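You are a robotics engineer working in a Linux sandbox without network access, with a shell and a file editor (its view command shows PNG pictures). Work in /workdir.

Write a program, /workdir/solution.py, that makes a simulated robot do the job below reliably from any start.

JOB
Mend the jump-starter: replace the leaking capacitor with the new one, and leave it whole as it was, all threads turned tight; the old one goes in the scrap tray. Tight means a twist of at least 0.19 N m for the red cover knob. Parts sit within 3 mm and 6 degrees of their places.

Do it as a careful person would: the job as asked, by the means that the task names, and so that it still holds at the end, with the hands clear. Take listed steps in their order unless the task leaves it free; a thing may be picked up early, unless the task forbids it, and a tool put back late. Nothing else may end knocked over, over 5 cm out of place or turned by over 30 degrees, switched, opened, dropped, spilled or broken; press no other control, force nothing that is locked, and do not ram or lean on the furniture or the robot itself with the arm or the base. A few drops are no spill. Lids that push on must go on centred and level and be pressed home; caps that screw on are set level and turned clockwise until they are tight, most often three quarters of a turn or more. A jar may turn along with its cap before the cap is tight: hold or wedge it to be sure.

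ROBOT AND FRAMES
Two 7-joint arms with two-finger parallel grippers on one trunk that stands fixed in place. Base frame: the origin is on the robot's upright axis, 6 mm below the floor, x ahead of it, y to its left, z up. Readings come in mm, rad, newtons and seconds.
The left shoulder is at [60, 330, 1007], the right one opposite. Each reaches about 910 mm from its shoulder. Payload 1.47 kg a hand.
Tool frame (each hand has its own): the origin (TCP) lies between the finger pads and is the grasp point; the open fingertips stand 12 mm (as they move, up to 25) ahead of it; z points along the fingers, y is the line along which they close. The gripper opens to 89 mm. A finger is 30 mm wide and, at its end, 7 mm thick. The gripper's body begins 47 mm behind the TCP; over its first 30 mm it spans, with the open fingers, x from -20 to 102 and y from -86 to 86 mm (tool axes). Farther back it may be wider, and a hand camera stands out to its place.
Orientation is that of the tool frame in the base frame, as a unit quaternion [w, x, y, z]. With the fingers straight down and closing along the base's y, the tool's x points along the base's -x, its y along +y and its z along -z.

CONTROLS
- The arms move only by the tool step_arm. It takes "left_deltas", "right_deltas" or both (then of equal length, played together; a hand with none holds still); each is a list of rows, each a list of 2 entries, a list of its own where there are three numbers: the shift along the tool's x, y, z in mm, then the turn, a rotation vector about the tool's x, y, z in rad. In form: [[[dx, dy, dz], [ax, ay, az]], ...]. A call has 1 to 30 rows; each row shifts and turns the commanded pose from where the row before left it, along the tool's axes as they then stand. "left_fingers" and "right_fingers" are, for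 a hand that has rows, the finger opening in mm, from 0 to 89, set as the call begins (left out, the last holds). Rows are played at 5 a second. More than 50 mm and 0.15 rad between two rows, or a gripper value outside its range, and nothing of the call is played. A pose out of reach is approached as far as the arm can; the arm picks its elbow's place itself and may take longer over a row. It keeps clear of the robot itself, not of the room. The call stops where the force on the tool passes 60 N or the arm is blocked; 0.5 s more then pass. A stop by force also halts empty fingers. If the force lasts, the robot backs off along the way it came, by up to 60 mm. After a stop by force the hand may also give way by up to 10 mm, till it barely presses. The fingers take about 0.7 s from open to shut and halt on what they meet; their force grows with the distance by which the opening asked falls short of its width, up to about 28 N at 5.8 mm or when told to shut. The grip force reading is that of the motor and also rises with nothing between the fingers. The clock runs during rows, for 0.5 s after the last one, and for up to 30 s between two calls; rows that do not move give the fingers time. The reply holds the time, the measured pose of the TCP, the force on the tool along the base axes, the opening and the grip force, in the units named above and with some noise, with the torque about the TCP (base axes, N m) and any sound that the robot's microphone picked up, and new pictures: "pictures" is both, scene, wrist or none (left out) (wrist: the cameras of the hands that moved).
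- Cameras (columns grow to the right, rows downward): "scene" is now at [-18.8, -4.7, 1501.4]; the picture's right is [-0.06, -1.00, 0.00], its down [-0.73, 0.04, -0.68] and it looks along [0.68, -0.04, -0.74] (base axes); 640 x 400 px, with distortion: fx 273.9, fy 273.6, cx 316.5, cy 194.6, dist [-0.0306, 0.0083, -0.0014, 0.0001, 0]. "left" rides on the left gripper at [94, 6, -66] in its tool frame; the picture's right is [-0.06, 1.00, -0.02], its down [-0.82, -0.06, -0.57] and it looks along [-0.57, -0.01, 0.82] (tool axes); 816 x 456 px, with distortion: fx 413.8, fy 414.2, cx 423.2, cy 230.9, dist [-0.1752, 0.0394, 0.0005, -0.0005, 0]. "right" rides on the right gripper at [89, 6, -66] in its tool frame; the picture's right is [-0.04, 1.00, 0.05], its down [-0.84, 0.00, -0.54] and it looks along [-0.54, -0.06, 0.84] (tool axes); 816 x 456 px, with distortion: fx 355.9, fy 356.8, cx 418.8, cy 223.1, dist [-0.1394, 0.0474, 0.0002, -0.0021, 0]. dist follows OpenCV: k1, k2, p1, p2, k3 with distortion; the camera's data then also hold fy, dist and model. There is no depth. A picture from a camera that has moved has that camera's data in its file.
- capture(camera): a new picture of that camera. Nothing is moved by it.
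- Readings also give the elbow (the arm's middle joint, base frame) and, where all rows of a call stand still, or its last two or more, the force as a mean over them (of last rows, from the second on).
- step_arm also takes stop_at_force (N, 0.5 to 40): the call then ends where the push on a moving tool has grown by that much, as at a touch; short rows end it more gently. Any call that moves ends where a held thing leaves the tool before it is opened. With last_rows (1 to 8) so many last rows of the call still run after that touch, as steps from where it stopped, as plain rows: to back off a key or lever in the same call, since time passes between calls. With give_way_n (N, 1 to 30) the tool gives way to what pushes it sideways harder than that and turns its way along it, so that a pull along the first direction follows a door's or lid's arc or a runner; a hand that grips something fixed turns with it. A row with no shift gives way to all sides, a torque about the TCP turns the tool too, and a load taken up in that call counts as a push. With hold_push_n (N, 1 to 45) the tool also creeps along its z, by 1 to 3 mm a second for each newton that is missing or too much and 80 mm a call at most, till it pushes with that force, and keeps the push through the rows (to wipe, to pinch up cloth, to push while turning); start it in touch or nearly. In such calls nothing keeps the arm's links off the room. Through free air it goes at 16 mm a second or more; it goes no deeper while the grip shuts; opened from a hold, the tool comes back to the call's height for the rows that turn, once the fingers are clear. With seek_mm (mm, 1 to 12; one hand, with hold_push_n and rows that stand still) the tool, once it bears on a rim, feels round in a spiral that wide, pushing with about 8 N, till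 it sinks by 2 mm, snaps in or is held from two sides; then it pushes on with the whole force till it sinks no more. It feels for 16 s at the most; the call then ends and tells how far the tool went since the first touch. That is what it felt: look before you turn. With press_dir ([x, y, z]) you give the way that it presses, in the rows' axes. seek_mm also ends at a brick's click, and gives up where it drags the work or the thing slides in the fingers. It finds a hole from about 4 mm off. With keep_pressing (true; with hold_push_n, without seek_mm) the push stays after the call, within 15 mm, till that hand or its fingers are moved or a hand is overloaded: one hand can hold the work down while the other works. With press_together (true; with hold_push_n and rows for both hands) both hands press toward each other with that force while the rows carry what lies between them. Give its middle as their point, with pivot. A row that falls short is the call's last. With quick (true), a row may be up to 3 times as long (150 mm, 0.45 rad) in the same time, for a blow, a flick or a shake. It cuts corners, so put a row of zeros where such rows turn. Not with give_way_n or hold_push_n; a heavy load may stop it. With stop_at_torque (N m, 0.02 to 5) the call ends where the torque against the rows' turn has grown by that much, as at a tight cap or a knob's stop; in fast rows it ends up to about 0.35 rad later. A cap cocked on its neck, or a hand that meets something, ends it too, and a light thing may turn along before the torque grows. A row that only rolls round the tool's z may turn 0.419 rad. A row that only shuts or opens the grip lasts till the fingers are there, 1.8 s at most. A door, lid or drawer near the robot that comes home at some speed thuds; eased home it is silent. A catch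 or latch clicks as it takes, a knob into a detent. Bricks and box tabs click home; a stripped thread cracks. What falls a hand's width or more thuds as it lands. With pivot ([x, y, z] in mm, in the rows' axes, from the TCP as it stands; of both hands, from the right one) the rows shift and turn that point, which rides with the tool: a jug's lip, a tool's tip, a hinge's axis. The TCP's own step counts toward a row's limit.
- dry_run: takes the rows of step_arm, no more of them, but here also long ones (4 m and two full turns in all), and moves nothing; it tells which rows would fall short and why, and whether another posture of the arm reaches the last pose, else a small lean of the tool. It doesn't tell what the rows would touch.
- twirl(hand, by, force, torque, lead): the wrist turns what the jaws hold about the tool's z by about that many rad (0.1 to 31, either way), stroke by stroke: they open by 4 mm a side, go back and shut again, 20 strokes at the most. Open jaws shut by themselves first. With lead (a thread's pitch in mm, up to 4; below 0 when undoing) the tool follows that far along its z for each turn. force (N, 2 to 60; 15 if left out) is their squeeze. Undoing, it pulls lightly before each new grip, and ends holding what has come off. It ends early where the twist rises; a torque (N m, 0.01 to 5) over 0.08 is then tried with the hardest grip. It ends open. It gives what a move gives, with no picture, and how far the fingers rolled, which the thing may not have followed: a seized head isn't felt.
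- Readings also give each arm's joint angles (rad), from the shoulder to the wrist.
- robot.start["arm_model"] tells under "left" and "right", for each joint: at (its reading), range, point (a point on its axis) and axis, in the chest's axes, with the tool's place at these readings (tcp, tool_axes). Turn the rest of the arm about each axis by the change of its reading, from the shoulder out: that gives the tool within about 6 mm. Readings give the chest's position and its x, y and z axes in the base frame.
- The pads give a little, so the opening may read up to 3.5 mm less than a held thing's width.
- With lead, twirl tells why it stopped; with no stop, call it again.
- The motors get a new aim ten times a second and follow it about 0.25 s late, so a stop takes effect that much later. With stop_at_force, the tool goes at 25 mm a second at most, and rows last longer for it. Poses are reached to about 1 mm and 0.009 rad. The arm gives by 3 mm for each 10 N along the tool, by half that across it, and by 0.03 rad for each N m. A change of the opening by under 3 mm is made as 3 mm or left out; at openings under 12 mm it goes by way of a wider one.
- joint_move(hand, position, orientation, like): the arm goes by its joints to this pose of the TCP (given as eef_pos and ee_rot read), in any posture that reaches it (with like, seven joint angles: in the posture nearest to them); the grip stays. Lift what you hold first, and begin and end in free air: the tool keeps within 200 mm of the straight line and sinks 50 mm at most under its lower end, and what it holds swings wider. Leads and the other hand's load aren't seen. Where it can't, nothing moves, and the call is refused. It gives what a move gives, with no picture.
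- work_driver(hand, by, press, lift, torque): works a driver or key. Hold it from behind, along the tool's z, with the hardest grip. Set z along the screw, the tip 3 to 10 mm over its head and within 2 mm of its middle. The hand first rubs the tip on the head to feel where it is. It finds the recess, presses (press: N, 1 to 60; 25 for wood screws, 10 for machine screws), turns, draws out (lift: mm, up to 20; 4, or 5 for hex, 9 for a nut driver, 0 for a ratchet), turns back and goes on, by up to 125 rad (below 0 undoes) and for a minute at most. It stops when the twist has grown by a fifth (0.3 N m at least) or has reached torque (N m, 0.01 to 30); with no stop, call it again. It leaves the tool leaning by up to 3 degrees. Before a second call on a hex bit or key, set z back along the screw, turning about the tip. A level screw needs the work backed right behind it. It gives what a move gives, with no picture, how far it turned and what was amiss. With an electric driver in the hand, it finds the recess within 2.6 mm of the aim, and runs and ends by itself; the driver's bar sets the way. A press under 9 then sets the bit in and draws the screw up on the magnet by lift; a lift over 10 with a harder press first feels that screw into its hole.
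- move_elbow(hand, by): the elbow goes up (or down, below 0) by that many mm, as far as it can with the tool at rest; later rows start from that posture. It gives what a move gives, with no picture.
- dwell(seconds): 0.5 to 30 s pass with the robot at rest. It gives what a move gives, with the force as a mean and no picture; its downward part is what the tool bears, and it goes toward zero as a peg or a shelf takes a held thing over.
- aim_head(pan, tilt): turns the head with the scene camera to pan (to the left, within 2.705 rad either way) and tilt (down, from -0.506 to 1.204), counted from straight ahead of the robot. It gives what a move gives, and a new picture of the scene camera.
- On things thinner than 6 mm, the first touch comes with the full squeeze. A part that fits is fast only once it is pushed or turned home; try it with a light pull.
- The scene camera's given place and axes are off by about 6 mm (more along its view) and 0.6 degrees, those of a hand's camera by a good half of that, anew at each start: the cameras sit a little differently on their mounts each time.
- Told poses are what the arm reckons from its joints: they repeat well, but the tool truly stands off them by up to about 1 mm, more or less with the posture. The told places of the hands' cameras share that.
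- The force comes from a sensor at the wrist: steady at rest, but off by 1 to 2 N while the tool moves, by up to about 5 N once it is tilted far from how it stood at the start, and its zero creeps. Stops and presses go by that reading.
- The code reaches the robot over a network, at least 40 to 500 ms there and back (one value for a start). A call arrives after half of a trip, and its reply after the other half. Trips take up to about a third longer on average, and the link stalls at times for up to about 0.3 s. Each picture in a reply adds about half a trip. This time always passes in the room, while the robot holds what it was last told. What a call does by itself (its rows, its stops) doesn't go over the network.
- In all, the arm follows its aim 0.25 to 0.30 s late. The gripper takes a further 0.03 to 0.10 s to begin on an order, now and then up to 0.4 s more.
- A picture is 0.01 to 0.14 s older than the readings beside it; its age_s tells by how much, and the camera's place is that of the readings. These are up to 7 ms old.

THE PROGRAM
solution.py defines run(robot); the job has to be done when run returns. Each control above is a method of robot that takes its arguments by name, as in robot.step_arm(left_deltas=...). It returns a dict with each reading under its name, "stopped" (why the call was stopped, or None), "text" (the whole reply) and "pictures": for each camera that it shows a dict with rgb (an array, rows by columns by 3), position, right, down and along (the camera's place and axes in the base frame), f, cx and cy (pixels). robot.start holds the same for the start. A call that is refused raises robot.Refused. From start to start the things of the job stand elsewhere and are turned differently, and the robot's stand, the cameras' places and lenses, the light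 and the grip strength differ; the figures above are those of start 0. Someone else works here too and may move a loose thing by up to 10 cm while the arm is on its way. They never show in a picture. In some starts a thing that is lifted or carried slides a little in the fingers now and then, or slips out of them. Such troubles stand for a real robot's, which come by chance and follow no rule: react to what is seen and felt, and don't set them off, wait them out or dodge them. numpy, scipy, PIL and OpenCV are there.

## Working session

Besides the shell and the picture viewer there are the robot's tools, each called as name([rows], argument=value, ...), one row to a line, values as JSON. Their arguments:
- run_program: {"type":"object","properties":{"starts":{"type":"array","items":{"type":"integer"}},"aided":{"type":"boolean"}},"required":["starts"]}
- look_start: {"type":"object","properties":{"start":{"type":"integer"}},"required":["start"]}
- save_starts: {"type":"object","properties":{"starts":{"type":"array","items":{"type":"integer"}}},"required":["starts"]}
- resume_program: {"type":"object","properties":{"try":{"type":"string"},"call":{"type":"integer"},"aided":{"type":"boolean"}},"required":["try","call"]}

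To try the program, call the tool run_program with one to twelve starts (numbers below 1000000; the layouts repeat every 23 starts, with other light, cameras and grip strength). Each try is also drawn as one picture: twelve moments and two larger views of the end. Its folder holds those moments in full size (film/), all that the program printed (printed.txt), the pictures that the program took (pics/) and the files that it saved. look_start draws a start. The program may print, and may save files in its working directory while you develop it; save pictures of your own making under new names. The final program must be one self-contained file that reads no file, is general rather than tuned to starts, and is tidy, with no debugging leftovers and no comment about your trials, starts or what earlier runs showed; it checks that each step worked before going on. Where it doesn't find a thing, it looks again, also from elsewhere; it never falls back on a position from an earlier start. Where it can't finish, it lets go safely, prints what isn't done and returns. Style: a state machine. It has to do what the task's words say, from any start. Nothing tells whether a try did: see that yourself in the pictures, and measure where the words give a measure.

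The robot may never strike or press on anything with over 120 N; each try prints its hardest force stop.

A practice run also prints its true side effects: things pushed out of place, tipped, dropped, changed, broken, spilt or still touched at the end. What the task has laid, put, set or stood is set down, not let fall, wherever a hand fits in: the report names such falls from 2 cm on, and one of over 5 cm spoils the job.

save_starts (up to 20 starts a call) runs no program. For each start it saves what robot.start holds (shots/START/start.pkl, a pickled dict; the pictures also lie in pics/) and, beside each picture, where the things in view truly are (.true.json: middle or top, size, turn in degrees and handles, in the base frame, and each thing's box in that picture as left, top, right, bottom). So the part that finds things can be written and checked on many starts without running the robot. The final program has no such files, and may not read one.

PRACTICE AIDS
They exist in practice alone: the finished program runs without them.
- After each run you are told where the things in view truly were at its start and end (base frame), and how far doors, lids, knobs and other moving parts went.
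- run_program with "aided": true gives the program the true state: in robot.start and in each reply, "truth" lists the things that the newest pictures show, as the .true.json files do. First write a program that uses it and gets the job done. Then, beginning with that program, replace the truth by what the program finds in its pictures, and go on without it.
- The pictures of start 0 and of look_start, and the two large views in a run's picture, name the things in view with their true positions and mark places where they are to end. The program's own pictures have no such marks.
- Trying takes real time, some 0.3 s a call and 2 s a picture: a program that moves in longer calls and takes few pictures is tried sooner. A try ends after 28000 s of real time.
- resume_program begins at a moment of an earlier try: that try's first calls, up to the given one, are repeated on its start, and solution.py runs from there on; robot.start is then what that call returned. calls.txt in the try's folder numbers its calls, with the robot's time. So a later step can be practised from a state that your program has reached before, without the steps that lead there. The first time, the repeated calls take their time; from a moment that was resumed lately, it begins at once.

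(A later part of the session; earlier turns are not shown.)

run_program(starts=[47,50,53,66], aided=true)

```text
start 47: the program ran to its end; ended at 68 s after 34 calls; force stops 0; side effects: none; picture: runs/016_start47/film.png
truly, at the start (base frame, mm): capacitor middle [804.0, 196.0, 770.0], turned 20.0 degrees; black cover middle [703.0, 151.0, 801.0], turned -76.0 degrees; red cover knob middle [687.0, 216.0, 829.0], turned -76.0 degrees; red cover knob middle [720.0, 86.0, 829.0], turned -76.0 degrees; jump scrap top [689.0, -44.0, 744.0], turned -73.0 degrees; boxed cell middle [605.0, -167.0, 758.0], turned -76.0 degrees; scrap tray middle [689.0, -44.0, 755.0], turned -73.0 degrees; card pack middle [739.0, -158.0, 753.0], turned -132.0 degrees; shipping label middle [733.0, -331.0, 816.0], turned -85.0 degrees; jump-starter case middle [702.0, 151.0, 786.0], turned -76.0 degrees; label feeder middle [766.0, -328.0, 778.0], turned -85.0 degrees
truly, at the end (base frame, mm): capacitor middle [804.0, 196.0, 770.0], turned 20.0 degrees; black cover middle [703.0, 151.0, 801.0], turned -76.0 degrees; red cover knob middle [687.0, 216.0, 829.0], turned -76.0 degrees; red cover knob middle [720.0, 86.0, 829.0], turned -76.0 degrees; jump scrap top [689.0, -44.0, 744.0], turned -73.0 degrees; jump-starter case middle [702.0, 151.0, 786.0], turned -76.0 degrees; shipping label middle [733.0, -331.0, 816.0], turned -85.0 degrees; scrap tray middle [689.0, -44.0, 755.0], turned -73.0 degrees; shipping box front bottom flap middle [711.0, -500.0, 742.0], turned to 0.0 degrees (shut 90.0, open 0.0); shipping box left bottom flap middle [734.0, -480.0, 749.0], turned to 0.0 degrees (shut 90.0, open 0.0); shipping box back bottom flap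 middle [612.0, -612.0, 752.0], turned to 0.0 degrees (shut 90.0, open 0.0); label feeder middle [766.0, -328.0, 778.0], turned -85.0 degrees; shipping box right bottom flap middle [594.0, -637.0, 745.0], turned to -0.0 degrees (shut 90.0, open 0.0); leaflet middle [1003.0, 102.0, 873.0], turned -92.0 degrees; boxed cell middle [605.0, -167.0, 758.0], turned -76.0 degrees; shipping box left wall middle [796.0, -535.0, 749.0], turned to 2.0 degrees (shut 90.0, open 0.0)
truly, parts that move: shipping box front bottom flap turns from 90 (shut) to 0 (open) degrees: 0 at the start, 0 to 0 on the way, 0 at the end; shipping box left bottom flap turns from 90 (shut) to 0 (open) degrees: 0 at the start, 0 to 0 on the way, 0 at the end; shipping box back bottom flap turns from 90 (shut) to 0 (open) degrees: 0 at the start, 0 to 0 on the way, 0 at the end; shipping box right bottom flap turns from 90 (shut) to 0 (open) degrees: -0 at the start, -0 to -0 on the way, -0 at the end; shipping box left wall turns from 90 (shut) to 0 (open) degrees: 2 at the start, 2 to 2 on the way, 2 at the end; shipping box back wall turns from 90 (shut) to 0 (open) degrees: 178 at the start, 178 to 178 on the way, 178 at the end

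start 50: the program ran to its end; ended at 75 s after 33 calls; force stops 0; side effects: none; picture: runs/016_start50/film.png
truly, at the start (base frame, mm): capacitor middle [691.0, 232.0, 781.0], turned -123.0 degrees; black cover middle [707.0, 45.0, 814.0], turned -85.0 degrees; red cover knob middle [701.0, 117.0, 844.0], turned -85.0 degrees; red cover knob middle [714.0, -28.0, 844.0], turned -85.0 degrees; jump scrap top [652.0, -130.0, 752.0], turned -86.0 degrees; boxed cell middle [589.0, -259.0, 767.0], turned -130.0 degrees; scrap tray middle [652.0, -130.0, 763.0], turned -86.0 degrees; card pack middle [676.0, -293.0, 760.0], turned -131.0 degrees; jump-starter case middle [706.0, 44.0, 798.0], turned -85.0 degrees
truly, at the end (base frame, mm): capacitor middle [691.0, 232.0, 781.0], turned -123.0 degrees; black cover middle [707.0, 45.0, 814.0], turned -85.0 degrees; red cover knob middle [701.0, 117.0, 844.0], turned -85.0 degrees; red cover knob middle [714.0, -28.0, 844.0], turned -85.0 degrees; jump scrap top [652.0, -130.0, 752.0], turned -86.0 degrees; jump-starter case middle [706.0, 44.0, 798.0], turned -85.0 degrees; shipping label middle [678.0, -460.0, 823.0], turned -90.0 degrees; leaflet middle [931.0, 32.0, 881.0], turned -93.0 degrees; label feeder middle [711.0, -460.0, 786.0], turned -90.0 degrees; scrap tray middle [652.0, -130.0, 763.0], turned -86.0 degrees; boxed cell middle [589.0, -259.0, 767.0], turned -130.0 degrees; card pack middle [676.0, -293.0, 760.0], turned -131.0 degrees; shipping box left bottom flap middle [605.0, -601.0, 757.0], turned to 0.0 degrees (shut 90.0, open 0.0); shipping box front bottom flap middle [580.0, -619.0, 750.0], turned to 0.0 degrees (shut 90.0, open 0.0); shipping box left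 wall middle [662.0, -661.0, 757.0], turned to 2.0 degrees (shut 90.0, open 0.0); shipping box back bottom flap middle [472.0, -722.0, 759.0], turned to 0.0 degrees (shut 90.0, open 0.0)
truly, parts that move: shipping box left bottom flap turns from 90 (shut) to 0 (open) degrees: 0 at the start, 0 to 0 on the way, 0 at the end; shipping box front bottom flap turns from 90 (shut) to 0 (open) degrees: 0 at the start, 0 to 0 on the way, 0 at the end; shipping box left wall turns from 90 (shut) to 0 (open) degrees: 2 at the start, 2 to 2 on the way, 2 at the end; shipping box back bottom flap turns from 90 (shut) to 0 (open) degrees: 0 at the start, 0 to 0 on the way, 0 at the end; shipping box left top flap turns from 90 (shut) to 0 (open) degrees: 0 at the start, 0 to 0 on the way, 0 at the end; shipping box right bottom flap turns from 90 (shut) to 0 (open) degrees: -0 at the start, -0 to -0 on the way, -0 at the end

start 53: the program ran to its end; ended at 67 s after 33 calls; force stops 0; side effects: none; picture: runs/016_start53/film.png
truly, at the start (base frame, mm): capacitor middle [664.0, 132.0, 765.0], turned -129.0 degrees; black cover middle [668.0, -33.0, 799.0], turned -87.0 degrees; red cover knob middle [664.0, 43.0, 831.0], turned -87.0 degrees; red cover knob middle [672.0, -109.0, 831.0], turned -87.0 degrees; jump scrap top [641.0, -224.0, 735.0], turned -104.0 degrees; scrap tray middle [641.0, -224.0, 746.0], turned -104.0 degrees; boxed cell middle [564.0, -391.0, 775.0], turned -20.0 degrees; jump-starter case middle [667.0, -33.0, 782.0], turned -87.0 degrees; card pack middle [703.0, -373.0, 743.0], turned -148.0 degrees
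truly, at the end (base frame, mm): capacitor middle [664.0, 132.0, 765.0], turned -129.0 degrees; black cover middle [668.0, -33.0, 799.0], turned -87.0 degrees; red cover knob middle [664.0, 43.0, 831.0], turned -87.0 degrees; red cover knob middle [672.0, -109.0, 831.0], turned -87.0 degrees; jump scrap top [641.0, -224.0, 735.0], turned -104.0 degrees; jump-starter case middle [667.0, -33.0, 782.0], turned -87.0 degrees; boxed cell middle [564.0, -391.0, 775.0], turned -20.0 degrees; leaflet middle [879.0, -35.0, 864.0], turned -82.0 degrees; shipping label middle [676.0, -532.0, 806.0], turned -89.0 degrees; scrap tray middle [641.0, -224.0, 746.0], turned -104.0 degrees; label feeder middle [709.0, -532.0, 769.0], turned -89.0 degrees; card pack middle [703.0, -373.0, 743.0], turned -148.0 degrees; shipping box left bottom flap middle [683.0, -698.0, 739.0], turned to 0.0 degrees (shut 90.0, open 0.0); shipping box front bottom flap middle [663.0, -721.0, 733.0], turned to 0.0 degrees (shut 90.0, open 0.0); shipping box left wall middle [751.0, -745.0, 739.0], turned to 2.0 degrees (shut 90.0, open 0.0)
truly, parts that move: shipping box left bottom flap turns from 90 (shut) to 0 (open) degrees: 0 at the start, 0 to 0 on the way, 0 at the end; shipping box front bottom flap turns from 90 (shut) to 0 (open) degrees: 0 at the start, 0 to 0 on the way, 0 at the end; shipping box left wall turns from 90 (shut) to 0 (open) degrees: 2 at the start, 2 to 2 on the way, 2 at the end

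start 66: the program ran to its end; ended at 68 s after 35 calls; force stops 0; side effects: none; picture: runs/016_start66/film.png
truly, at the start (base frame, mm): capacitor middle [553.0, 125.0, 775.0], turned 20.0 degrees; black cover middle [693.0, 158.0, 811.0], turned -90.0 degrees; red cover knob middle [693.0, 236.0, 843.0], turned -90.0 degrees; red cover knob middle [692.0, 81.0, 843.0], turned -90.0 degrees; jump scrap top [667.0, -47.0, 745.0], turned -87.0 degrees; boxed cell middle [583.0, -204.0, 759.0], turned -103.0 degrees; scrap tray middle [667.0, -47.0, 755.0], turned -87.0 degrees; card pack middle [669.0, -195.0, 753.0], turned -99.0 degrees
truly, at the end (base frame, mm): capacitor middle [553.0, 125.0, 775.0], turned 20.0 degrees; black cover middle [693.0, 158.0, 811.0], turned -90.0 degrees; red cover knob middle [693.0, 236.0, 843.0], turned -90.0 degrees; red cover knob middle [692.0, 81.0, 843.0], turned -90.0 degrees; jump scrap top [667.0, -47.0, 745.0], turned -87.0 degrees; jump-starter case middle [692.0, 158.0, 793.0], turned -90.0 degrees; shipping label middle [703.0, -363.0, 816.0], turned -87.0 degrees; label feeder middle [735.0, -361.0, 778.0], turned -87.0 degrees; scrap tray middle [667.0, -47.0, 755.0], turned -87.0 degrees; shipping box left bottom flap middle [664.0, -573.0, 749.0], turned to 0.0 degrees (shut 90.0, open 0.0); shipping box front bottom flap middle [669.0, -603.0, 743.0], turned to 0.0 degrees (shut 90.0, open 0.0); boxed cell middle [583.0, -204.0, 759.0], turned -103.0 degrees; shipping box left wall middle [744.0, -550.0, 749.0], turned to 2.0 degrees (shut 90.0, open 0.0); leaflet middle [971.0, 17.0, 873.0], turned -84.0 degrees; shipping box middle [752.0, -579.0, 743.0], turned -74.0 degrees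; card pack middle [669.0, -195.0, 753.0], turned -99.0 degrees
truly, parts that move: shipping box left bottom flap turns from 90 (shut) to 0 (open) degrees: 0 at the start, 0 to 0 on the way, 0 at the end; shipping box front bottom flap turns from 90 (shut) to 0 (open) degrees: 0 at the start, 0 to 0 on the way, 0 at the end; shipping box left wall turns from 90 (shut) to 0 (open) degrees: 2 at the start, 2 to 2 on the way, 2 at the end; shipping box left top flap turns from 90 (shut) to 0 (open) degrees: 0 at the start, 0 to 0 on the way, 0 at the end; shipping box back bottom flap turns from 90 (shut) to 0 (open) degrees: 0 at the start, 0 to 0 on the way, 0 at the end; shipping box front top flap turns from 90 (shut) to 0 (open) degrees: 0 at the start, 0 to 0 on the way, 0 at the end
```

```bash
cd /workdir && ls && wc -l src/* dev/dbg.py && tail -30 runs/016_start47/log.txt | cut -c1-300 && cat runs/016_start47/printed.txt | tail
```

```text
__pycache__
build.sh
dev
lst.py
mont.py
pics
runs
shots
solution.py
src
start0
  120 src/a_geom.py
  161 src/b_arm.py
  255 src/c_vision.py
  142 src/d_things.py
  125 src/e_place.py
  221 src/f_hands.py
  364 src/g_job.py
   49 dev/dbg.py
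 1437 total
16 r t36 travel/survey [616.1 84.4 906.5] h156.6 l-0.4 e[-1.7 -0.8 -0.2] F[0.1 -0.2 -0.2] tw0.02 g 88.8
17 PIC right survey
18 r t39 travel/survey [616.1 85.1 906.5] h36.4 l0.4 e[-1.7 -0.1 -0.2] F[0.3 -0.5 -0.1] tw0.05 g 88.8
19 PIC right survey
20 r t41 travel/survey [616.4 84.8 906.8] h-83.8 l-0.1 e[-1.4 -0.3 0.1] F[0.1 -0.4 0.0] tw0.04 g 88.8
21 PIC right survey
22 r t45 withdraw/make_way/travel [554.5 -430.0 968.5] h-60.4 l0.3 e[-5.5 -0.0 -1.5] F[0.5 -0.3 0.1] tw0.03 g 88.8
23 l t48 travel/look_at/survey [659.0 161.9 891.7] h-15.5 l35.1 e[-0.2 -0.4 -0.0] F[0.2 -0.3 0.1] tw1.74 g 88.8
24 PIC left look_at/survey
25 l t53 travel/survey [704.6 148.7 907.0] h-135.7 l0.0 e[0.1 -1.0 0.3] F[0.4 0.2 -0.3] tw-0.00 g 88.8
26 PIC left survey
27 l t55 travel/survey [704.7 149.2 907.1] h-15.4 l0.0 e[0.2 -0.5 0.4] F[0.0 0.0 -0.4] tw0.00 g 88.8
28 PIC left survey
29 l t58 travel/survey [704.4 149.7 906.6] h104.5 l-0.1 e[-0.1 0.0 -0.1] F[0.2 -0.3 -0.3] tw-0.02 g 88.8
30 PIC left survey
   search 0.93 red [691.6 -43.8 740.3] moved [0.6 4.2]
   search 0.07 red [660.4 442.2 740.3] moved [-9.6 34.2]
   search 0.08 red [718.0 446.4 740.3] moved [12.0 35.4]
   search 0.75 teal [804.4 195.6 740.3] moved [8.4 6.6]
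   search 0.23 teal [598.0 -129.6 740.3] moved [-6.0 -18.6]
== STATE remove_knob
31 l t67 set_fingers/view_case/sight_knob [704.3 149.7 906.9] h104.5 l-0.1 e[-0.2 0.0 0.2] F[0.2 -0.2 -0.4] tw-0.00 g 88.8
32 l t68 travel/look_at/view_case [696.4 176.3 891.8] h104.0 l-0.1 e[-0.5 -0.3 0.4] F[-0.4 0.1 0.1] tw-0.00 g 88.8
33 PIC left look_at/view_case/sight_knob
   search 0.91 red [703.4 151.3 740.3] moved [0.0 0.6]
   support 0.95 case
   CASE [703.3 150.7 740.3] 104.07 s0.979 err [0.1 -0.6] yaw 0.1 z -0.7 tilt 0
   support 0.98 None
remove_knob: step_arm was refused: row 1 steps farther than a row can; nothing moved
not done
```

```bash
cd /workdir && cat src/a_geom.py src/b_arm.py
```

```text
"""Replaces the leaking capacitor of a jump-starter. Lengths in mm, angles in rad, forces in N."""

from dataclasses import dataclass, replace
from itertools import islice

import cv2
import numpy as np
from scipy import ndimage
from scipy.optimize import least_squares
from scipy.spatial.transform import Rotation

DEG = np.pi / 180
UP = np.array([0.0, 0.0, 1.0])


class Trouble(Exception):
    """A step did not work."""


# ---------------------------------------------------------------- geometry

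def wrap(angle):
    return (angle + np.pi) % (2 * np.pi) - np.pi


def turn_z(angle):
    c, s = np.cos(angle), np.sin(angle)
    return np.array([[c, -s, 0], [s, c, 0], [0, 0, 1]])


def at_height(point, z):
    return np.array([point[0], point[1], z], float)


PAD_AHEAD = 12.5    # from the TCP to the middle of the shut pads
TIP_AHEAD = 12.3    # from there to the fingertips


@dataclass(frozen=True)
class Pose:
    """Place of a hand: the point between its pads, the direction of its camera side,
    and how far the fingers lean from straight down toward that direction."""
    point: np.ndarray
    heading: float
    lean: float = 0.0

    @classmethod
    def of_tool(cls, tcp, axes):
        return cls(tcp + PAD_AHEAD * axes[:, 2], np.arctan2(axes[1, 0], axes[0, 0]), np.arcsin(axes[2, 0]))

    @classmethod
    def with_tips_at(cls, point, heading, lean=0.0):
        """The pose whose pads lie over the point and whose lowest finger corner is level with it."""
        return cls(point + UP * (TIP_AHEAD * np.cos(lean) + 15 * abs(np.sin(lean))), heading, lean)

    @property
    def axes(self):
        c, s = np.cos(self.lean), np.sin(self.lean)
        return turn_z(self.heading) @ np.array([[c, 0, s], [0, -1, 0], [s, 0, -c]])

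    @property
    def tcp(self):
        return self.point - PAD_AHEAD * self.axes[:, 2]

    def shifted(self, by):
        return replace(self, point=self.point + by)

    def raised(self, by):
        return self.shifted(UP * by)

    def at_height(self, z):
        return replace(self, point=at_height(self.point, z))

    def turned(self, by):
        return replace(self, heading=self.heading + by)


@dataclass(frozen=True)
class Block:
    """Something that stands on the bench, as an upright prism with rounded corners."""
    top: np.ndarray
    half: tuple = (0.0, 0.0)
    yaw: float = 0.0
    radius: float = 0.0

    def beside(self, points):
        """Level distance of points from the outline, below zero inside."""
        out = np.abs((points[..., :2] - self.top[:2]) @ turn_z(self.yaw)[:2, :2]) - self.half
        return np.linalg.norm(np.maximum(out, 0), axis=-1) + np.minimum(out.max(-1), 0) - self.radius

    def distance(self, points):
        return np.maximum(self.beside(points), points[..., 2] - self.top[2])


def hand_outline(opening):
    """Points on the fingers, the gripper's body and its camera, in tool axes from the TCP."""
    side = opening / 2
    slabs = [((-15, 15), (side, side + 8), 24), ((-15, 15), (side, side + 11), 8),
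             ((-15, 15), (side, side + 20), -8), ((-15, 15), (side, side + 32), -28),
             ((-20, 20), (0, max(side + 42, 62)), -47), ((-20, 102), (0, 50), -47),
             ((-42, 110), (0, 55), -77)]
    return np.array([(x, sign * y, z) for xs, ys, z in slabs for sign in (1, -1)
                     for x in np.linspace(*xs, 2 + int(np.ptp(xs) / 20))
                     for y in np.linspace(*ys, 2 + int(np.ptp(ys) / 20))])


def finger_hulls(opening):
    outline = hand_outline(opening)
    fingers = outline[outline[:, 2] > -40]
    return [fingers[sign * fingers[:, 1] >= 0] for sign in (1, -1)]


SIGHT_LINE = np.linspace((23, 0, -13), (69, 0, -48), 4)    # from between the fingers toward the camera


def clearance(pose, outline, blocks):
    points = pose.tcp + np.vstack([outline, SIGHT_LINE]) @ pose.axes.T
    return min(block.distance(points).min() for block in blocks)


# ---------------------------------------------------------------- arms

STILL = [[0, 0, 0], [0, 0, 0]]
OUTSTRETCHED = [0.1, 0.4, 0.0, 1.6, 0.0, 1.2, 0.0]    # the posture with the longest reach


class Link:
    """The robot with its newest readings."""

    def __init__(self, robot):
        self.robot = robot
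        self.readings = robot.start

    def call(self, control, **arguments):
        try:
            reply = getattr(self.robot, control)(**arguments)
        except self.robot.Refused as refusal:
            raise Trouble(f"{control} was refused: {refusal}") from refusal
        self.readings = {**self.readings, **reply}
        return reply


class Arm:
    """One arm. It keeps track of the commanded pose, since the robot takes only steps."""

    def __init__(self, link, side):
        self.link = link
        self.side = side
        self.sign = 1 if side == "left" else -1
        self.shoulder = np.array([60.0, 330.0 * self.sign, 1007.0])
        self.rest = Pose(np.array([560.0, 430.0 * self.sign, 970.0]), 60 * DEG * self.sign)
        self.adopt_measured()

    def reading(self, name):
        return np.array(self.link.readings[f"{self.side}_{name}"], float)

    @property
    def tool(self):
        w, x, y, z = self.reading("ee_rot")
        return self.reading("eef_pos"), Rotation.from_quat([x, y, z, w]).as_matrix()

    @property
    def measured(self):
        return Pose.of_tool(*self.tool)

    @property
    def gap(self):
        return float(self.reading("finger_gap"))

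    @property
    def force(self):
        return self.reading("wrist_force")

    @property
    def twist(self):
        """Torque on the hand about the upright line through its pads."""
        return (self.reading("ft_torque") - PAD_AHEAD * np.cross(self.tool[1][:, 2], self.force))[2]

    def adopt_measured(self):
        self.aim = self.tool
        self.pose = self.measured

    def bearing(self, point):
        return np.arctan2(point[1] - self.shoulder[1], point[0] - self.shoulder[0])

    def wrist_heading(self, pose):
        """The heading as the wrist counts it: its stop lies where the camera side faces the shoulder."""
        bearing = self.bearing(pose.point)
        return bearing + wrap(pose.heading - bearing)

    def reaches(self, pose):
        along = pose.axes[:, 2]
        flange = pose.tcp - 247 * along - self.shoulder
        stretch = np.hypot(flange @ along, np.linalg.norm(np.cross(flange, along)) - 76)
        roll = abs(wrap(pose.heading - self.bearing(pose.point)))
        return 400 < stretch < 641 and roll < 162 * DEG

    def drawn_in(self, pose):
        """The pose, drawn toward the shoulder and turned off the wrist's stop as far as need be."""
        bearing = self.bearing(pose.point)
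        pose = replace(pose, heading=bearing + np.clip(wrap(pose.heading - bearing), -160 * DEG, 160 * DEG))
        nearer = (pose.shifted(turn_z(bearing) @ [-by, 0, 0]) for by in range(0, 300, 4))
        return next((near for near in nearer if self.reaches(near)), pose)

    def rows_to(self, goal, step, swing):
        """Rows that lead straight from the commanded pose to the goal."""
        start = self.pose
        turn = self.wrist_heading(goal) - self.wrist_heading(start)
        tilt = goal.lean - start.lean
        if start.lean or goal.lean:
            swing = min(swing, 0.14)
        count = int(np.ceil(max(np.linalg.norm(goal.point - start.point) / step, np.hypot(turn, tilt) / swing, 1)))
        first = 1 if np.allclose(self.aim[1], start.axes, atol=0.002) else 0
        rows = []
        for share in np.arange(first, count + 1) / count:
            pose = Pose(start.point + share * (goal.point - start.point),
                        start.heading + share * turn, start.lean + share * tilt)
            tcp, axes = self.aim
            shift = np.round(axes.T @ (pose.tcp - tcp), 1)    # the robot takes no finer steps
            spin = np.round(Rotation.from_matrix(axes.T @ pose.axes).as_rotvec(), 3)
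            if abs(spin[2]) > 0.145:
                spin[:2] = 0
            rows.append([shift.tolist(), spin.tolist()])
            self.aim = tcp + axes @ shift, axes @ Rotation.from_rotvec(spin).as_matrix()
        self.pose = goal
        return rows

    def move(self, *goals, step=40.0, swing=0.14, fingers=None, wait=0, settle=0, **options):
        """Goes through the goals, with still rows before and after. Returns why it was cut short, if so."""
        rows = [row for goal in goals for row in self.rows_to(goal, step, swing)]
        rows = [STILL] * wait + rows + [STILL] * settle
        if fingers is not None:
            options[f"{self.side}_fingers"] = float(np.clip(fingers, 0, 89))
        for first in range(0, len(rows), 30):
            reply = self.link.call("step_arm", **{f"{self.side}_deltas": rows[first:first + 30]}, **options)
            stop = reply["stopped"] or ("out of reach" if "out of reach" in reply["text"] else None)
            if stop or "hold_push_n" in options:
                self.adopt_measured()
                return stop
        return None

    def set_fingers(self, opening, settle=1):
        self.move(fingers=opening, wait=1, settle=settle)

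    def reach(self, goal, within=0.3, **options):
        """Goes to a pose in free air and corrects what is left over."""
        self.move(goal, settle=1, **options)
        for _ in range(3):
            tcp, axes = self.tool
            askew = Rotation.from_matrix(axes.T @ goal.axes).magnitude()
            if np.linalg.norm(tcp - goal.tcp) < within and askew < within / 75:
                return
            self.adopt_measured()
            self.move(goal, settle=1)
        if np.linalg.norm(self.measured.point - goal.point) > within + 2:
            raise Trouble(f"the {self.side} hand does not get to its place")

    def ease(self, goal, force=8.0, **options):
        """Goes slowly to a pose, where nothing should be in the way."""
        if self.move(goal, step=5, stop_at_force=force, **options):
            raise Trouble(f"the {self.side} hand met something on its way")

    def touch_down(self, goal, force=3.0):
        """Lowers the hand till it bears on something. Returns how far over the goal that was, or None."""
        height = np.inf
        for _ in range(5):
            if not self.move(goal.raised(-5), step=1.4, stop_at_force=force):
                return None
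            before, height = height, self.measured.point[2] - goal.point[2]
            if height < 1.5 or before - height < 0.7:
                break
        return height

    def unfold(self):
        """Takes the rest pose in the posture that reaches farthest."""
        x, y, z, w = Rotation.from_matrix(self.rest.axes).as_quat()
        self.link.call("joint_move", hand=self.side, position=self.rest.tcp.tolist(),
                       orientation=[w, x, y, z], like=OUTSTRETCHED)
        self.adopt_measured()
```

```bash
cd /workdir && cat src/c_vision.py src/d_things.py
```

```text
# ---------------------------------------------------------------- seeing

class Camera:
    """What is learnt about a hand camera: its error on the mount and its colour cast."""

    def __init__(self):
        self.mount = np.zeros(6)    # shift and turn in the camera's axes
        self.gain = np.ones(3, np.float32)


class View:
    """An undistorted picture. The fingers, and what they hold, are blanked out."""

    def __init__(self, picture, camera, hidden=()):
        self.camera = camera
        self.told = (np.array(picture["position"], float),
                     np.array([picture["right"], picture["down"], picture["along"]], float).T)
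        height, width = picture["rgb"].shape[:2]
        size = (int(1.25 * width), int(1.15 * height))
        self.focal, self.middle = picture["f"], np.array(size) / 2
        lens = [[picture["f"], 0, picture["cx"]], [0, picture.get("fy", picture["f"]), picture["cy"]], [0, 0, 1]]
        ideal = [[self.focal, 0, self.middle[0]], [0, self.focal, self.middle[1]], [0, 0, 1]]
        grid = cv2.initUndistortRectifyMap(np.array(lens), np.array(picture.get("dist", [0] * 5), float), None,
                                           np.array(ideal), size, cv2.CV_32FC1)
        smooth = cv2.GaussianBlur(np.asarray(picture["rgb"], np.float32), (0, 0), 0.8)
        self.raw = cv2.remap(smooth, *grid, cv2.INTER_LINEAR, borderValue=(np.nan,) * 3)
        blank = np.pad(np.zeros((size[1] - 2, size[0] - 2), np.uint8), 1, constant_values=1)
        for corners in hidden:
            hull = cv2.convexHull(self.project(corners).astype(np.int32))
            cv2.fillConvexPoly(blank, hull, 1)
            cv2.polylines(blank, [hull], True, 1, 12)
        self.raw[blank > 0] = np.nan
        self.develop()

    def develop(self):
        """Makes two maps a colour: tone for exact edges, and share, which ignores brightness."""
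        red, green, blue = np.moveaxis(self.raw * self.camera.gain, -1, 0)
        light = (red + green) / 2 + 10
        self.tone = {"red": red - 0.75 * green, "teal": green - red, "dark": -light}
        self.share = {"red": np.clip(3.5 * (red - green) / light - 0.3, 0, 1),
                      "teal": np.clip(3.5 * (np.minimum(green, 1.25 * blue) - red) / light - 0.3, 0, 1),
                      "dark": -2.2 * np.log(light)}

    def frame(self, mount=None):
        mount = self.camera.mount if mount is None else mount
        position, axes = self.told
        return position + axes @ mount[:3], axes @ cv2.Rodrigues(mount[3:])[0]

    @property
    def eye(self):
        return self.frame()[0]

    def project(self, points, mount=None):
        position, axes = self.frame(mount)
        return self.to_pixels((points - position) @ axes)

    def to_pixels(self, seen):
        return seen[..., :2] * (self.focal / np.maximum(seen[..., 2:], 5)) + self.middle.astype(seen.dtype)

    @staticmethod
    def read(image, pixels):
        column = np.clip(pixels[..., 0] + 0.5, 0, image.shape[1] - 1).astype(np.int32)
        row = np.clip(pixels[..., 1] + 0.5, 0, image.shape[0] - 1).astype(np.int32)
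        return image[row, column]

    def outward(self, points, tangents):
        run = self.project(points + 0.2 * tangents) - self.project(points)
        return run[:, ::-1] * [-1, 1] / (np.linalg.norm(run, axis=1, keepdims=True) + 1e-9)


@dataclass(frozen=True)
class Solid:
    """A convex part of a thing. Without a colour it only hides other parts; an inlay is a gap in the colour."""
    corners: np.ndarray
    colour: str = None
    name: str = ""
    inlay: bool = False


def box(half, low, high):
    return np.array([(x, y, z) for x in (-half[0], half[0]) for y in (-half[1], half[1]) for z in (low, high)])


def drum(radius, low, high, x=0.0):
    angles = np.arange(36) * 10 * DEG
    return np.array([(x + radius * np.cos(a), radius * np.sin(a), z) for a in angles for z in (low, high)])


@dataclass(frozen=True)
class Thing:
    """Solids, the uppermost first, with the place of their frame and the blocks that may hide them."""
    solids: tuple
    origin: np.ndarray
    yaw: float = 0.0
    scale: float = 1.0
    among: tuple = ()

    def place(self, points):
        return self.origin + self.scale * np.asarray(points, float) @ turn_z(self.yaw).T

    def moved(self, shift, turn=0.0):
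        return replace(self, origin=self.origin + shift, yaw=self.yaw + turn)

    def outlines(self, view, count=60):
        """Yields each coloured solid with points and tangents, in the thing's frame, of its unhidden outline."""
        eye = (view.eye - self.origin) @ turn_z(self.yaw) / self.scale

        def flat(points):
            return (100 * (points[:, :2] - eye[:2]) / np.maximum(eye[2] - points[:, 2:], 1)).astype(np.float32)

        screens = []
        for solid in self.solids:
            loop = solid.corners[cv2.convexHull(flat(solid.corners), returnPoints=False)[:, 0]]
            if solid.colour:
                sides = np.roll(loop, -1, 0) - loop
                lengths = np.linalg.norm(sides, axis=1)
                ends = np.cumsum(lengths)
                total = int(count * np.sqrt(ends[-1] / 200))
                stations = (np.arange(total) + 0.5) * ends[-1] / total
                index = np.searchsorted(ends, stations)
                tangents = sides[index] / lengths[index, None]
                points = loop[index] + tangents * (stations - ends[index] + lengths[index])[:, None]
                free = np.array([solid.inlay or all(cv2.pointPolygonTest(s, spot, True) < -1.5 for s in screens)
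                                 for spot in flat(points).tolist()])
                rays = self.place(points + np.linspace(0.02, 0.7, 30)[:, None, None] * (eye - points))
                for block in self.among:
                    free &= block.distance(rays).min(0) > 0
                yield solid, points[free], tangents[free] * (-1 if solid.inlay else 1)
            screens.append(flat(loop))


def contrast(thing, views, shifts, width):
    """For each shift of the thing, how well its outlines part its colours from the ground, from 0 to 1."""
    found, seen, wanted = np.zeros(len(shifts)), np.zeros(len(shifts)), 0
    for view in views:
        position, axes = view.frame()
        for solid, points, tangents in thing.outlines(view, 30):
            points = thing.place(points)
            local = (points - position) @ axes
            outward = view.outward(points, tangents @ turn_z(thing.yaw).T)
            across = (outward * width * view.focal / np.maximum(local[:, 2:], 50)).astype(np.float32)
            pixels = view.to_pixels(local.astype(np.float32) + (shifts @ axes).astype(np.float32)[:, None])
            share = view.share[solid.colour]
            step = view.read(share, pixels - across) - view.read(share, pixels + across)
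            found += np.nansum(np.clip(step, 0, 1), axis=1)
            seen += np.isfinite(step).sum(axis=1)
            wanted += len(points)
    return found / np.maximum(seen, 0.6 * wanted / np.sqrt(len(views)) + 1e-9)


def level_grid(reach_x, reach_y, pitch):
    xs, ys = (pitch * np.arange(-(reach // pitch), reach // pitch + 1) for reach in (reach_x, reach_y))
    return np.stack(np.meshgrid(xs, ys, [0.0], indexing="ij"), -1).reshape(-1, 3)


def search(thing, views, spread, turn=0.0):
    """The best place within a spread and a turn of the given one, from coarse to fine, with its contrast."""
    best = 0.0
    for pitch, width in ((3.0, 4.0), (1.2, 1.5)):
        shifts = level_grid(spread, spread, pitch)
        turns = np.linspace(-turn, turn, 1 + 2 * int(np.ceil(turn * 60 / pitch)))
        scores = np.array([contrast(thing.moved(0, angle), views, shifts, width) for angle in turns])
        scores -= 0.015 * np.linalg.norm(shifts, axis=1) / spread
        angle, shift = np.unravel_index(scores.argmax(), scores.shape)
        thing, best = thing.moved(shifts[shift], turns[angle]), max(best, scores.max())
        spread, turn = 2 * pitch, min(turn, pitch / 60)
    return best, thing


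@dataclass(frozen=True)
class Edges:
    """Outline points of a solid with the picture edges that belong to them."""
    view: View
    solid: Solid
    points: np.ndarray
    pixels: np.ndarray
    outward: np.ndarray
    in_view: int

    def errors(self, thing, mount=None):
        return ((self.view.project(thing.place(self.points), mount) - self.pixels) * self.outward).sum(1)


def find_edges(thing, views, within):
    """The sharpest edges of the right colour within so many mm of the thing's outlines."""
    found = []
    for view in views:
        reach = max(3, round(within * view.focal / np.linalg.norm(thing.origin - view.eye)))
        offsets = np.arange(-reach - 2, reach + 3)
        for solid, points, tangents in thing.outlines(view):
            pixels = view.project(thing.place(points))
            outward = view.outward(thing.place(points), tangents @ turn_z(thing.yaw).T)
            line = pixels[:, None] + offsets[:, None] * outward[:, None]
            tone = ndimage.map_coordinates(view.tone[solid.colour], line.T[::-1], order=1, cval=np.nan).T
            valid = np.isfinite(tone).all(1)
            drop = np.nan_to_num(tone[:, :-2] - tone[:, 2:])
            best = drop[:, 1:-1].argmax(1) + 1
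            before, peak, after = (drop[np.arange(len(drop)), best + k] for k in (-1, 0, 1))
            good = valid & (peak > 6) & (peak >= np.maximum(before, after))
            offset = offsets[best + 1] + 0.5 * (after - before) / np.maximum(2 * peak - before - after, 1e-3)
            found.append(Edges(view, solid, points[good], (pixels + offset[:, None] * outward)[good],
                               outward[good], int(valid.sum())))
    return found


def support(thing, views, name=None):
    """The share of the thing's outlines, or of one solid's, that lies on picture edges."""
    edges = [e for e in find_edges(thing, views, 1.5) if name in (None, e.solid.name)]
    return sum((np.abs(e.errors(thing)) < 2.5).sum() for e in edges) / max(sum(e.in_view for e in edges), 20)


def damped(errors, scale):
    """Errors reshaped so that least squares pays little heed to those far over the scale."""
    return np.sign(errors) * np.sqrt(np.log1p((errors / scale) ** 2))


def refine(thing, views):
    """Shifts and turns the thing on the bench till its outlines lie on the picture edges."""
    for within in (2.5, 1.2):
        edges, start = find_edges(thing, views, within), thing

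        def nudged(x):
            return start.moved([x[0], x[1], 0], x[2] * DEG)

        def errors(x):
            return np.concatenate([damped(e.errors(nudged(x)), within) for e in edges] + [x / 5])

        thing = nudged(least_squares(errors, np.zeros(3)).x)
    return thing


def calibrate(thing, views, stages):
    """Fits the thing's place, height and size together with the mounts of the cameras that saw it."""
    cameras = list({id(view.camera): view.camera for view in views}.values())
    doubt = np.array([2.5, 2.5, 4.0, 0.005, 0.005, 0.005])
    for within in stages:
        edges, start = find_edges(thing, views, within), thing

        def unpack(x):
            fitted = replace(start.moved(x[:3], x[3] * DEG), scale=start.scale * (1 + x[4] / 100))
            return fitted, x[5:5 + 6 * len(cameras)].reshape(-1, 6) * doubt, x[-3 * len(views):].reshape(-1, 3)

        def errors(x):
            fitted, mounts, slack = unpack(x)
            rows = [e.errors(fitted, mounts[cameras.index(e.view.camera)]
                             + np.pad(0.3 * slack[views.index(e.view)], (0, 3))) for e in edges]
            return np.concatenate([0.5 * damped(row, within) for row in rows] + [x[:5] / 30, x[5:]])

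        guess = np.concatenate([np.zeros(5), *(c.mount / doubt for c in cameras), np.zeros(3 * len(views))])
        thing, mounts, _ = unpack(least_squares(errors, guess, method="lm", ftol=1e-4).x)
        for camera, mount in zip(cameras, mounts):
            camera.mount = mount
    return thing


# ---------------------------------------------------------------- the things of the job

# Proportions of the jump-starter at scale 1: x along the case from its middle, z from the bench.
STUD_X = (68.0, -68.0)
SEAT_X = (41.0, 0.0, -41.0)
SEAT_Z, LEDGE_Z, COVER_Z, STUD_Z, KNOB_Z = 17.0, 39.9, 82.9, 93.0, 97.0
CASE_HALF = (89.9, 38.85)
COVER_HALF = (81.05, 24.5)


@dataclass(frozen=True)
class Kind:
    """Shape of a loose part, from the middle of its underside."""
    solids: tuple
    half: tuple
    radius: float
    height: float
    tips: float = 0.0    # height of the fingertips in a grasp

    @property
    def width(self):
        return 2 * (self.half[1] + self.radius)

    @property
    def is_round(self):
        return self.half[0] == 0


KNOB = Kind((Solid(drum(12.9, 4, 14), "red"),), (0, 0), 13, 14, tips=3)
COVER = Kind((Solid(box(COVER_HALF, 0, 43), "dark"),), COVER_HALF, 0, 43, tips=15)
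CAPACITOR = Kind((Solid(drum(16.4, 0, 58), "teal", "can"), Solid(drum(13.2, 58, 58.01), "teal", "top", inlay=True)),
                 (0, 0), 16.5, 60, tips=31)
LEAKING = replace(CAPACITOR, solids=(Solid(drum(16.6, 0, 59), "dark"),))
TRAY = Kind((Solid(box((47, 62), 0, 28), "red"),), (38, 53), 10, 29)

BENCH_PITCH = 3.0
BENCH = (level_grid(231, 441, BENCH_PITCH) + [670, 0, 0]).reshape(155, -1, 3)    # all that the hands can reach


def device_solids(knobs, covered):
    """The jump-starter with the knobs of these studs on, and with or without its cover."""
    knob_solids = [Solid(KNOB.solids[0].corners + [STUD_X[k], 0, COVER_Z], "red", f"knob {k}") for k in knobs]
    if covered:
        upper = [Solid(box(COVER_HALF, LEDGE_Z, COVER_Z), "dark", "cover")]
    else:
        upper = [Solid(drum(17, LEDGE_Z, SEAT_Z + 60, x)) for x in SEAT_X]
    return (*knob_solids, *upper, Solid(box(CASE_HALF, LEDGE_Z - 0.01, LEDGE_Z), "red", "case"))


def showing_only(thing, *names):
    return replace(thing, solids=tuple(s if s.name.startswith(names) else replace(s, colour=None)
                                       for s in thing.solids))


def blobs(views, colour, z, size, count, allowed=True):
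    """Places on the level z where the views show a patch of this colour and about this size."""
    total, seen = 0.0, 0.5
    sigma = size / 3.5 / BENCH_PITCH
    for view in views:
        share = view.read(view.share[colour], view.project(BENCH + UP * z))
        valid = np.isfinite(share).astype(np.float32)
        inner, outer = (cv2.GaussianBlur(np.nan_to_num(share), (0, 0), s) / (cv2.GaussianBlur(valid, (0, 0), s) + 1e-3)
                        for s in (sigma, 2 * sigma))
        total, seen = total + valid * (inner - outer), seen + valid
    score = np.where(allowed, total / seen, 0)
    peaks = (score == ndimage.maximum_filter(score, 7)) & (score > 0.01)
    return BENCH[peaks][np.argsort(-score[peaks])[:count]]


def find_device(views):
    """The closed jump-starter on a bench of unknown height: two red knobs with the rest between them."""
    solids, guesses = device_solids((0, 1), True), []
    for z in np.arange(815.0, 876.0, 15.0):
        spots = blobs(views, "red", z - 4, 28, 14)
        for left in spots:
            for right in spots:
                scale = np.linalg.norm(left - right) / np.ptp(STUD_X)
                if 0.9 < scale < 1.25 and left[1] - right[1] > abs(left[0] - right[0]):
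                    guess = Thing(solids, at_height((left + right) / 2, z - KNOB_Z * scale),
                                  np.arctan2(left[1] - right[1], left[0] - right[0]), scale)
                    fit = np.mean([contrast(guess, [view], level_grid(6, 6, 3.0), 4).max() for view in views])
                    guesses.append((fit, guess))
    for _, guess in sorted(guesses, key=lambda pair: -pair[0])[:3]:
        device = fit_device(guess, views)
        if min(support(device, views, solid.name) for solid in solids) > 0.6:
            return device
        for view in views:
            view.camera.mount = np.zeros(6)
    return None


def fit_device(device, views):
    rough = calibrate(showing_only(device, "knob"), views, (8, 4))
    return calibrate(replace(rough, solids=device.solids), views, (3, 1.5, 1))


def mat_colour(view, device):
    """The colour of the mat round the jump-starter, or None where this view does not show it."""
    beside = Block(device.origin, np.multiply(CASE_HALF, device.scale), device.yaw).beside(BENCH)
    colours = view.read(view.raw, view.project(BENCH[(beside > 15) & (beside < 70)] + UP * device.origin[2]))
    colours = colours[np.isfinite(colours).all(1)]
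    return np.median(colours, axis=0) if len(colours) > 500 else None


def balance_colours(views, device):
    """Takes out each camera's colour cast, so that the mat is grey."""
    samples = [(view.camera, mat_colour(view, device)) for view in views]
    for view in views:
        casts = [colour / colour.mean() for camera, colour in samples if camera is view.camera and colour is not None]
        if casts:
            view.camera.gain = (1 / np.median(casts, axis=0)).astype(np.float32)
        view.develop()


def mat_room(views, device):
    """For each point of the bench grid, how far inside the mat it lies."""
    votes, seen = 0, 0
    for view in views:
        mat = mat_colour(view, device)
        if mat is not None:
            ratio = view.read(view.raw, view.project(BENCH + UP * device.origin[2])) / mat
            light = ratio.mean(-1)
            green = (2 * ratio[..., 1] - ratio[..., 0] - ratio[..., 2]) / (light + 0.01)
            votes = votes + ((np.ptp(ratio, axis=-1) < 0.3 * light) & (green < 0.16) & (abs(light - 0.9) < 0.45))
            seen = seen + np.isfinite(light)
    patches, _ = ndimage.label(ndimage.binary_opening(votes > 0.3 * seen, iterations=2))
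    largest = np.argwhere(patches == np.bincount(patches[patches > 0], minlength=1).argmax())
    inside = cv2.fillConvexPoly(np.zeros(patches.shape, np.uint8), cv2.convexHull(largest[:, ::-1].astype(np.int32)), 1)
    return BENCH_PITCH * ndimage.distance_transform_edt(np.pad(inside, 1))[1:-1, 1:-1]


def find_part(kind, views, z, scale, allowed, among):
    """The best match of a loose part that stands anywhere on the level z, with its contrast."""
    matches = [(0.0, None)]
    for spot in blobs(views, kind.solids[0].colour, z + 0.6 * kind.height * scale, kind.width * scale,
                      6 if kind.is_round else 3, allowed):
        guess = Thing(kind.solids, at_height(spot, z), 0.0, scale, among)
        matches.append(search(guess, views, 15 + 1.3 * abs(kind.half[0] - kind.half[1]),
                              0.0 if kind.is_round else 90 * DEG))
    return max(matches, key=lambda match: match[0])
```

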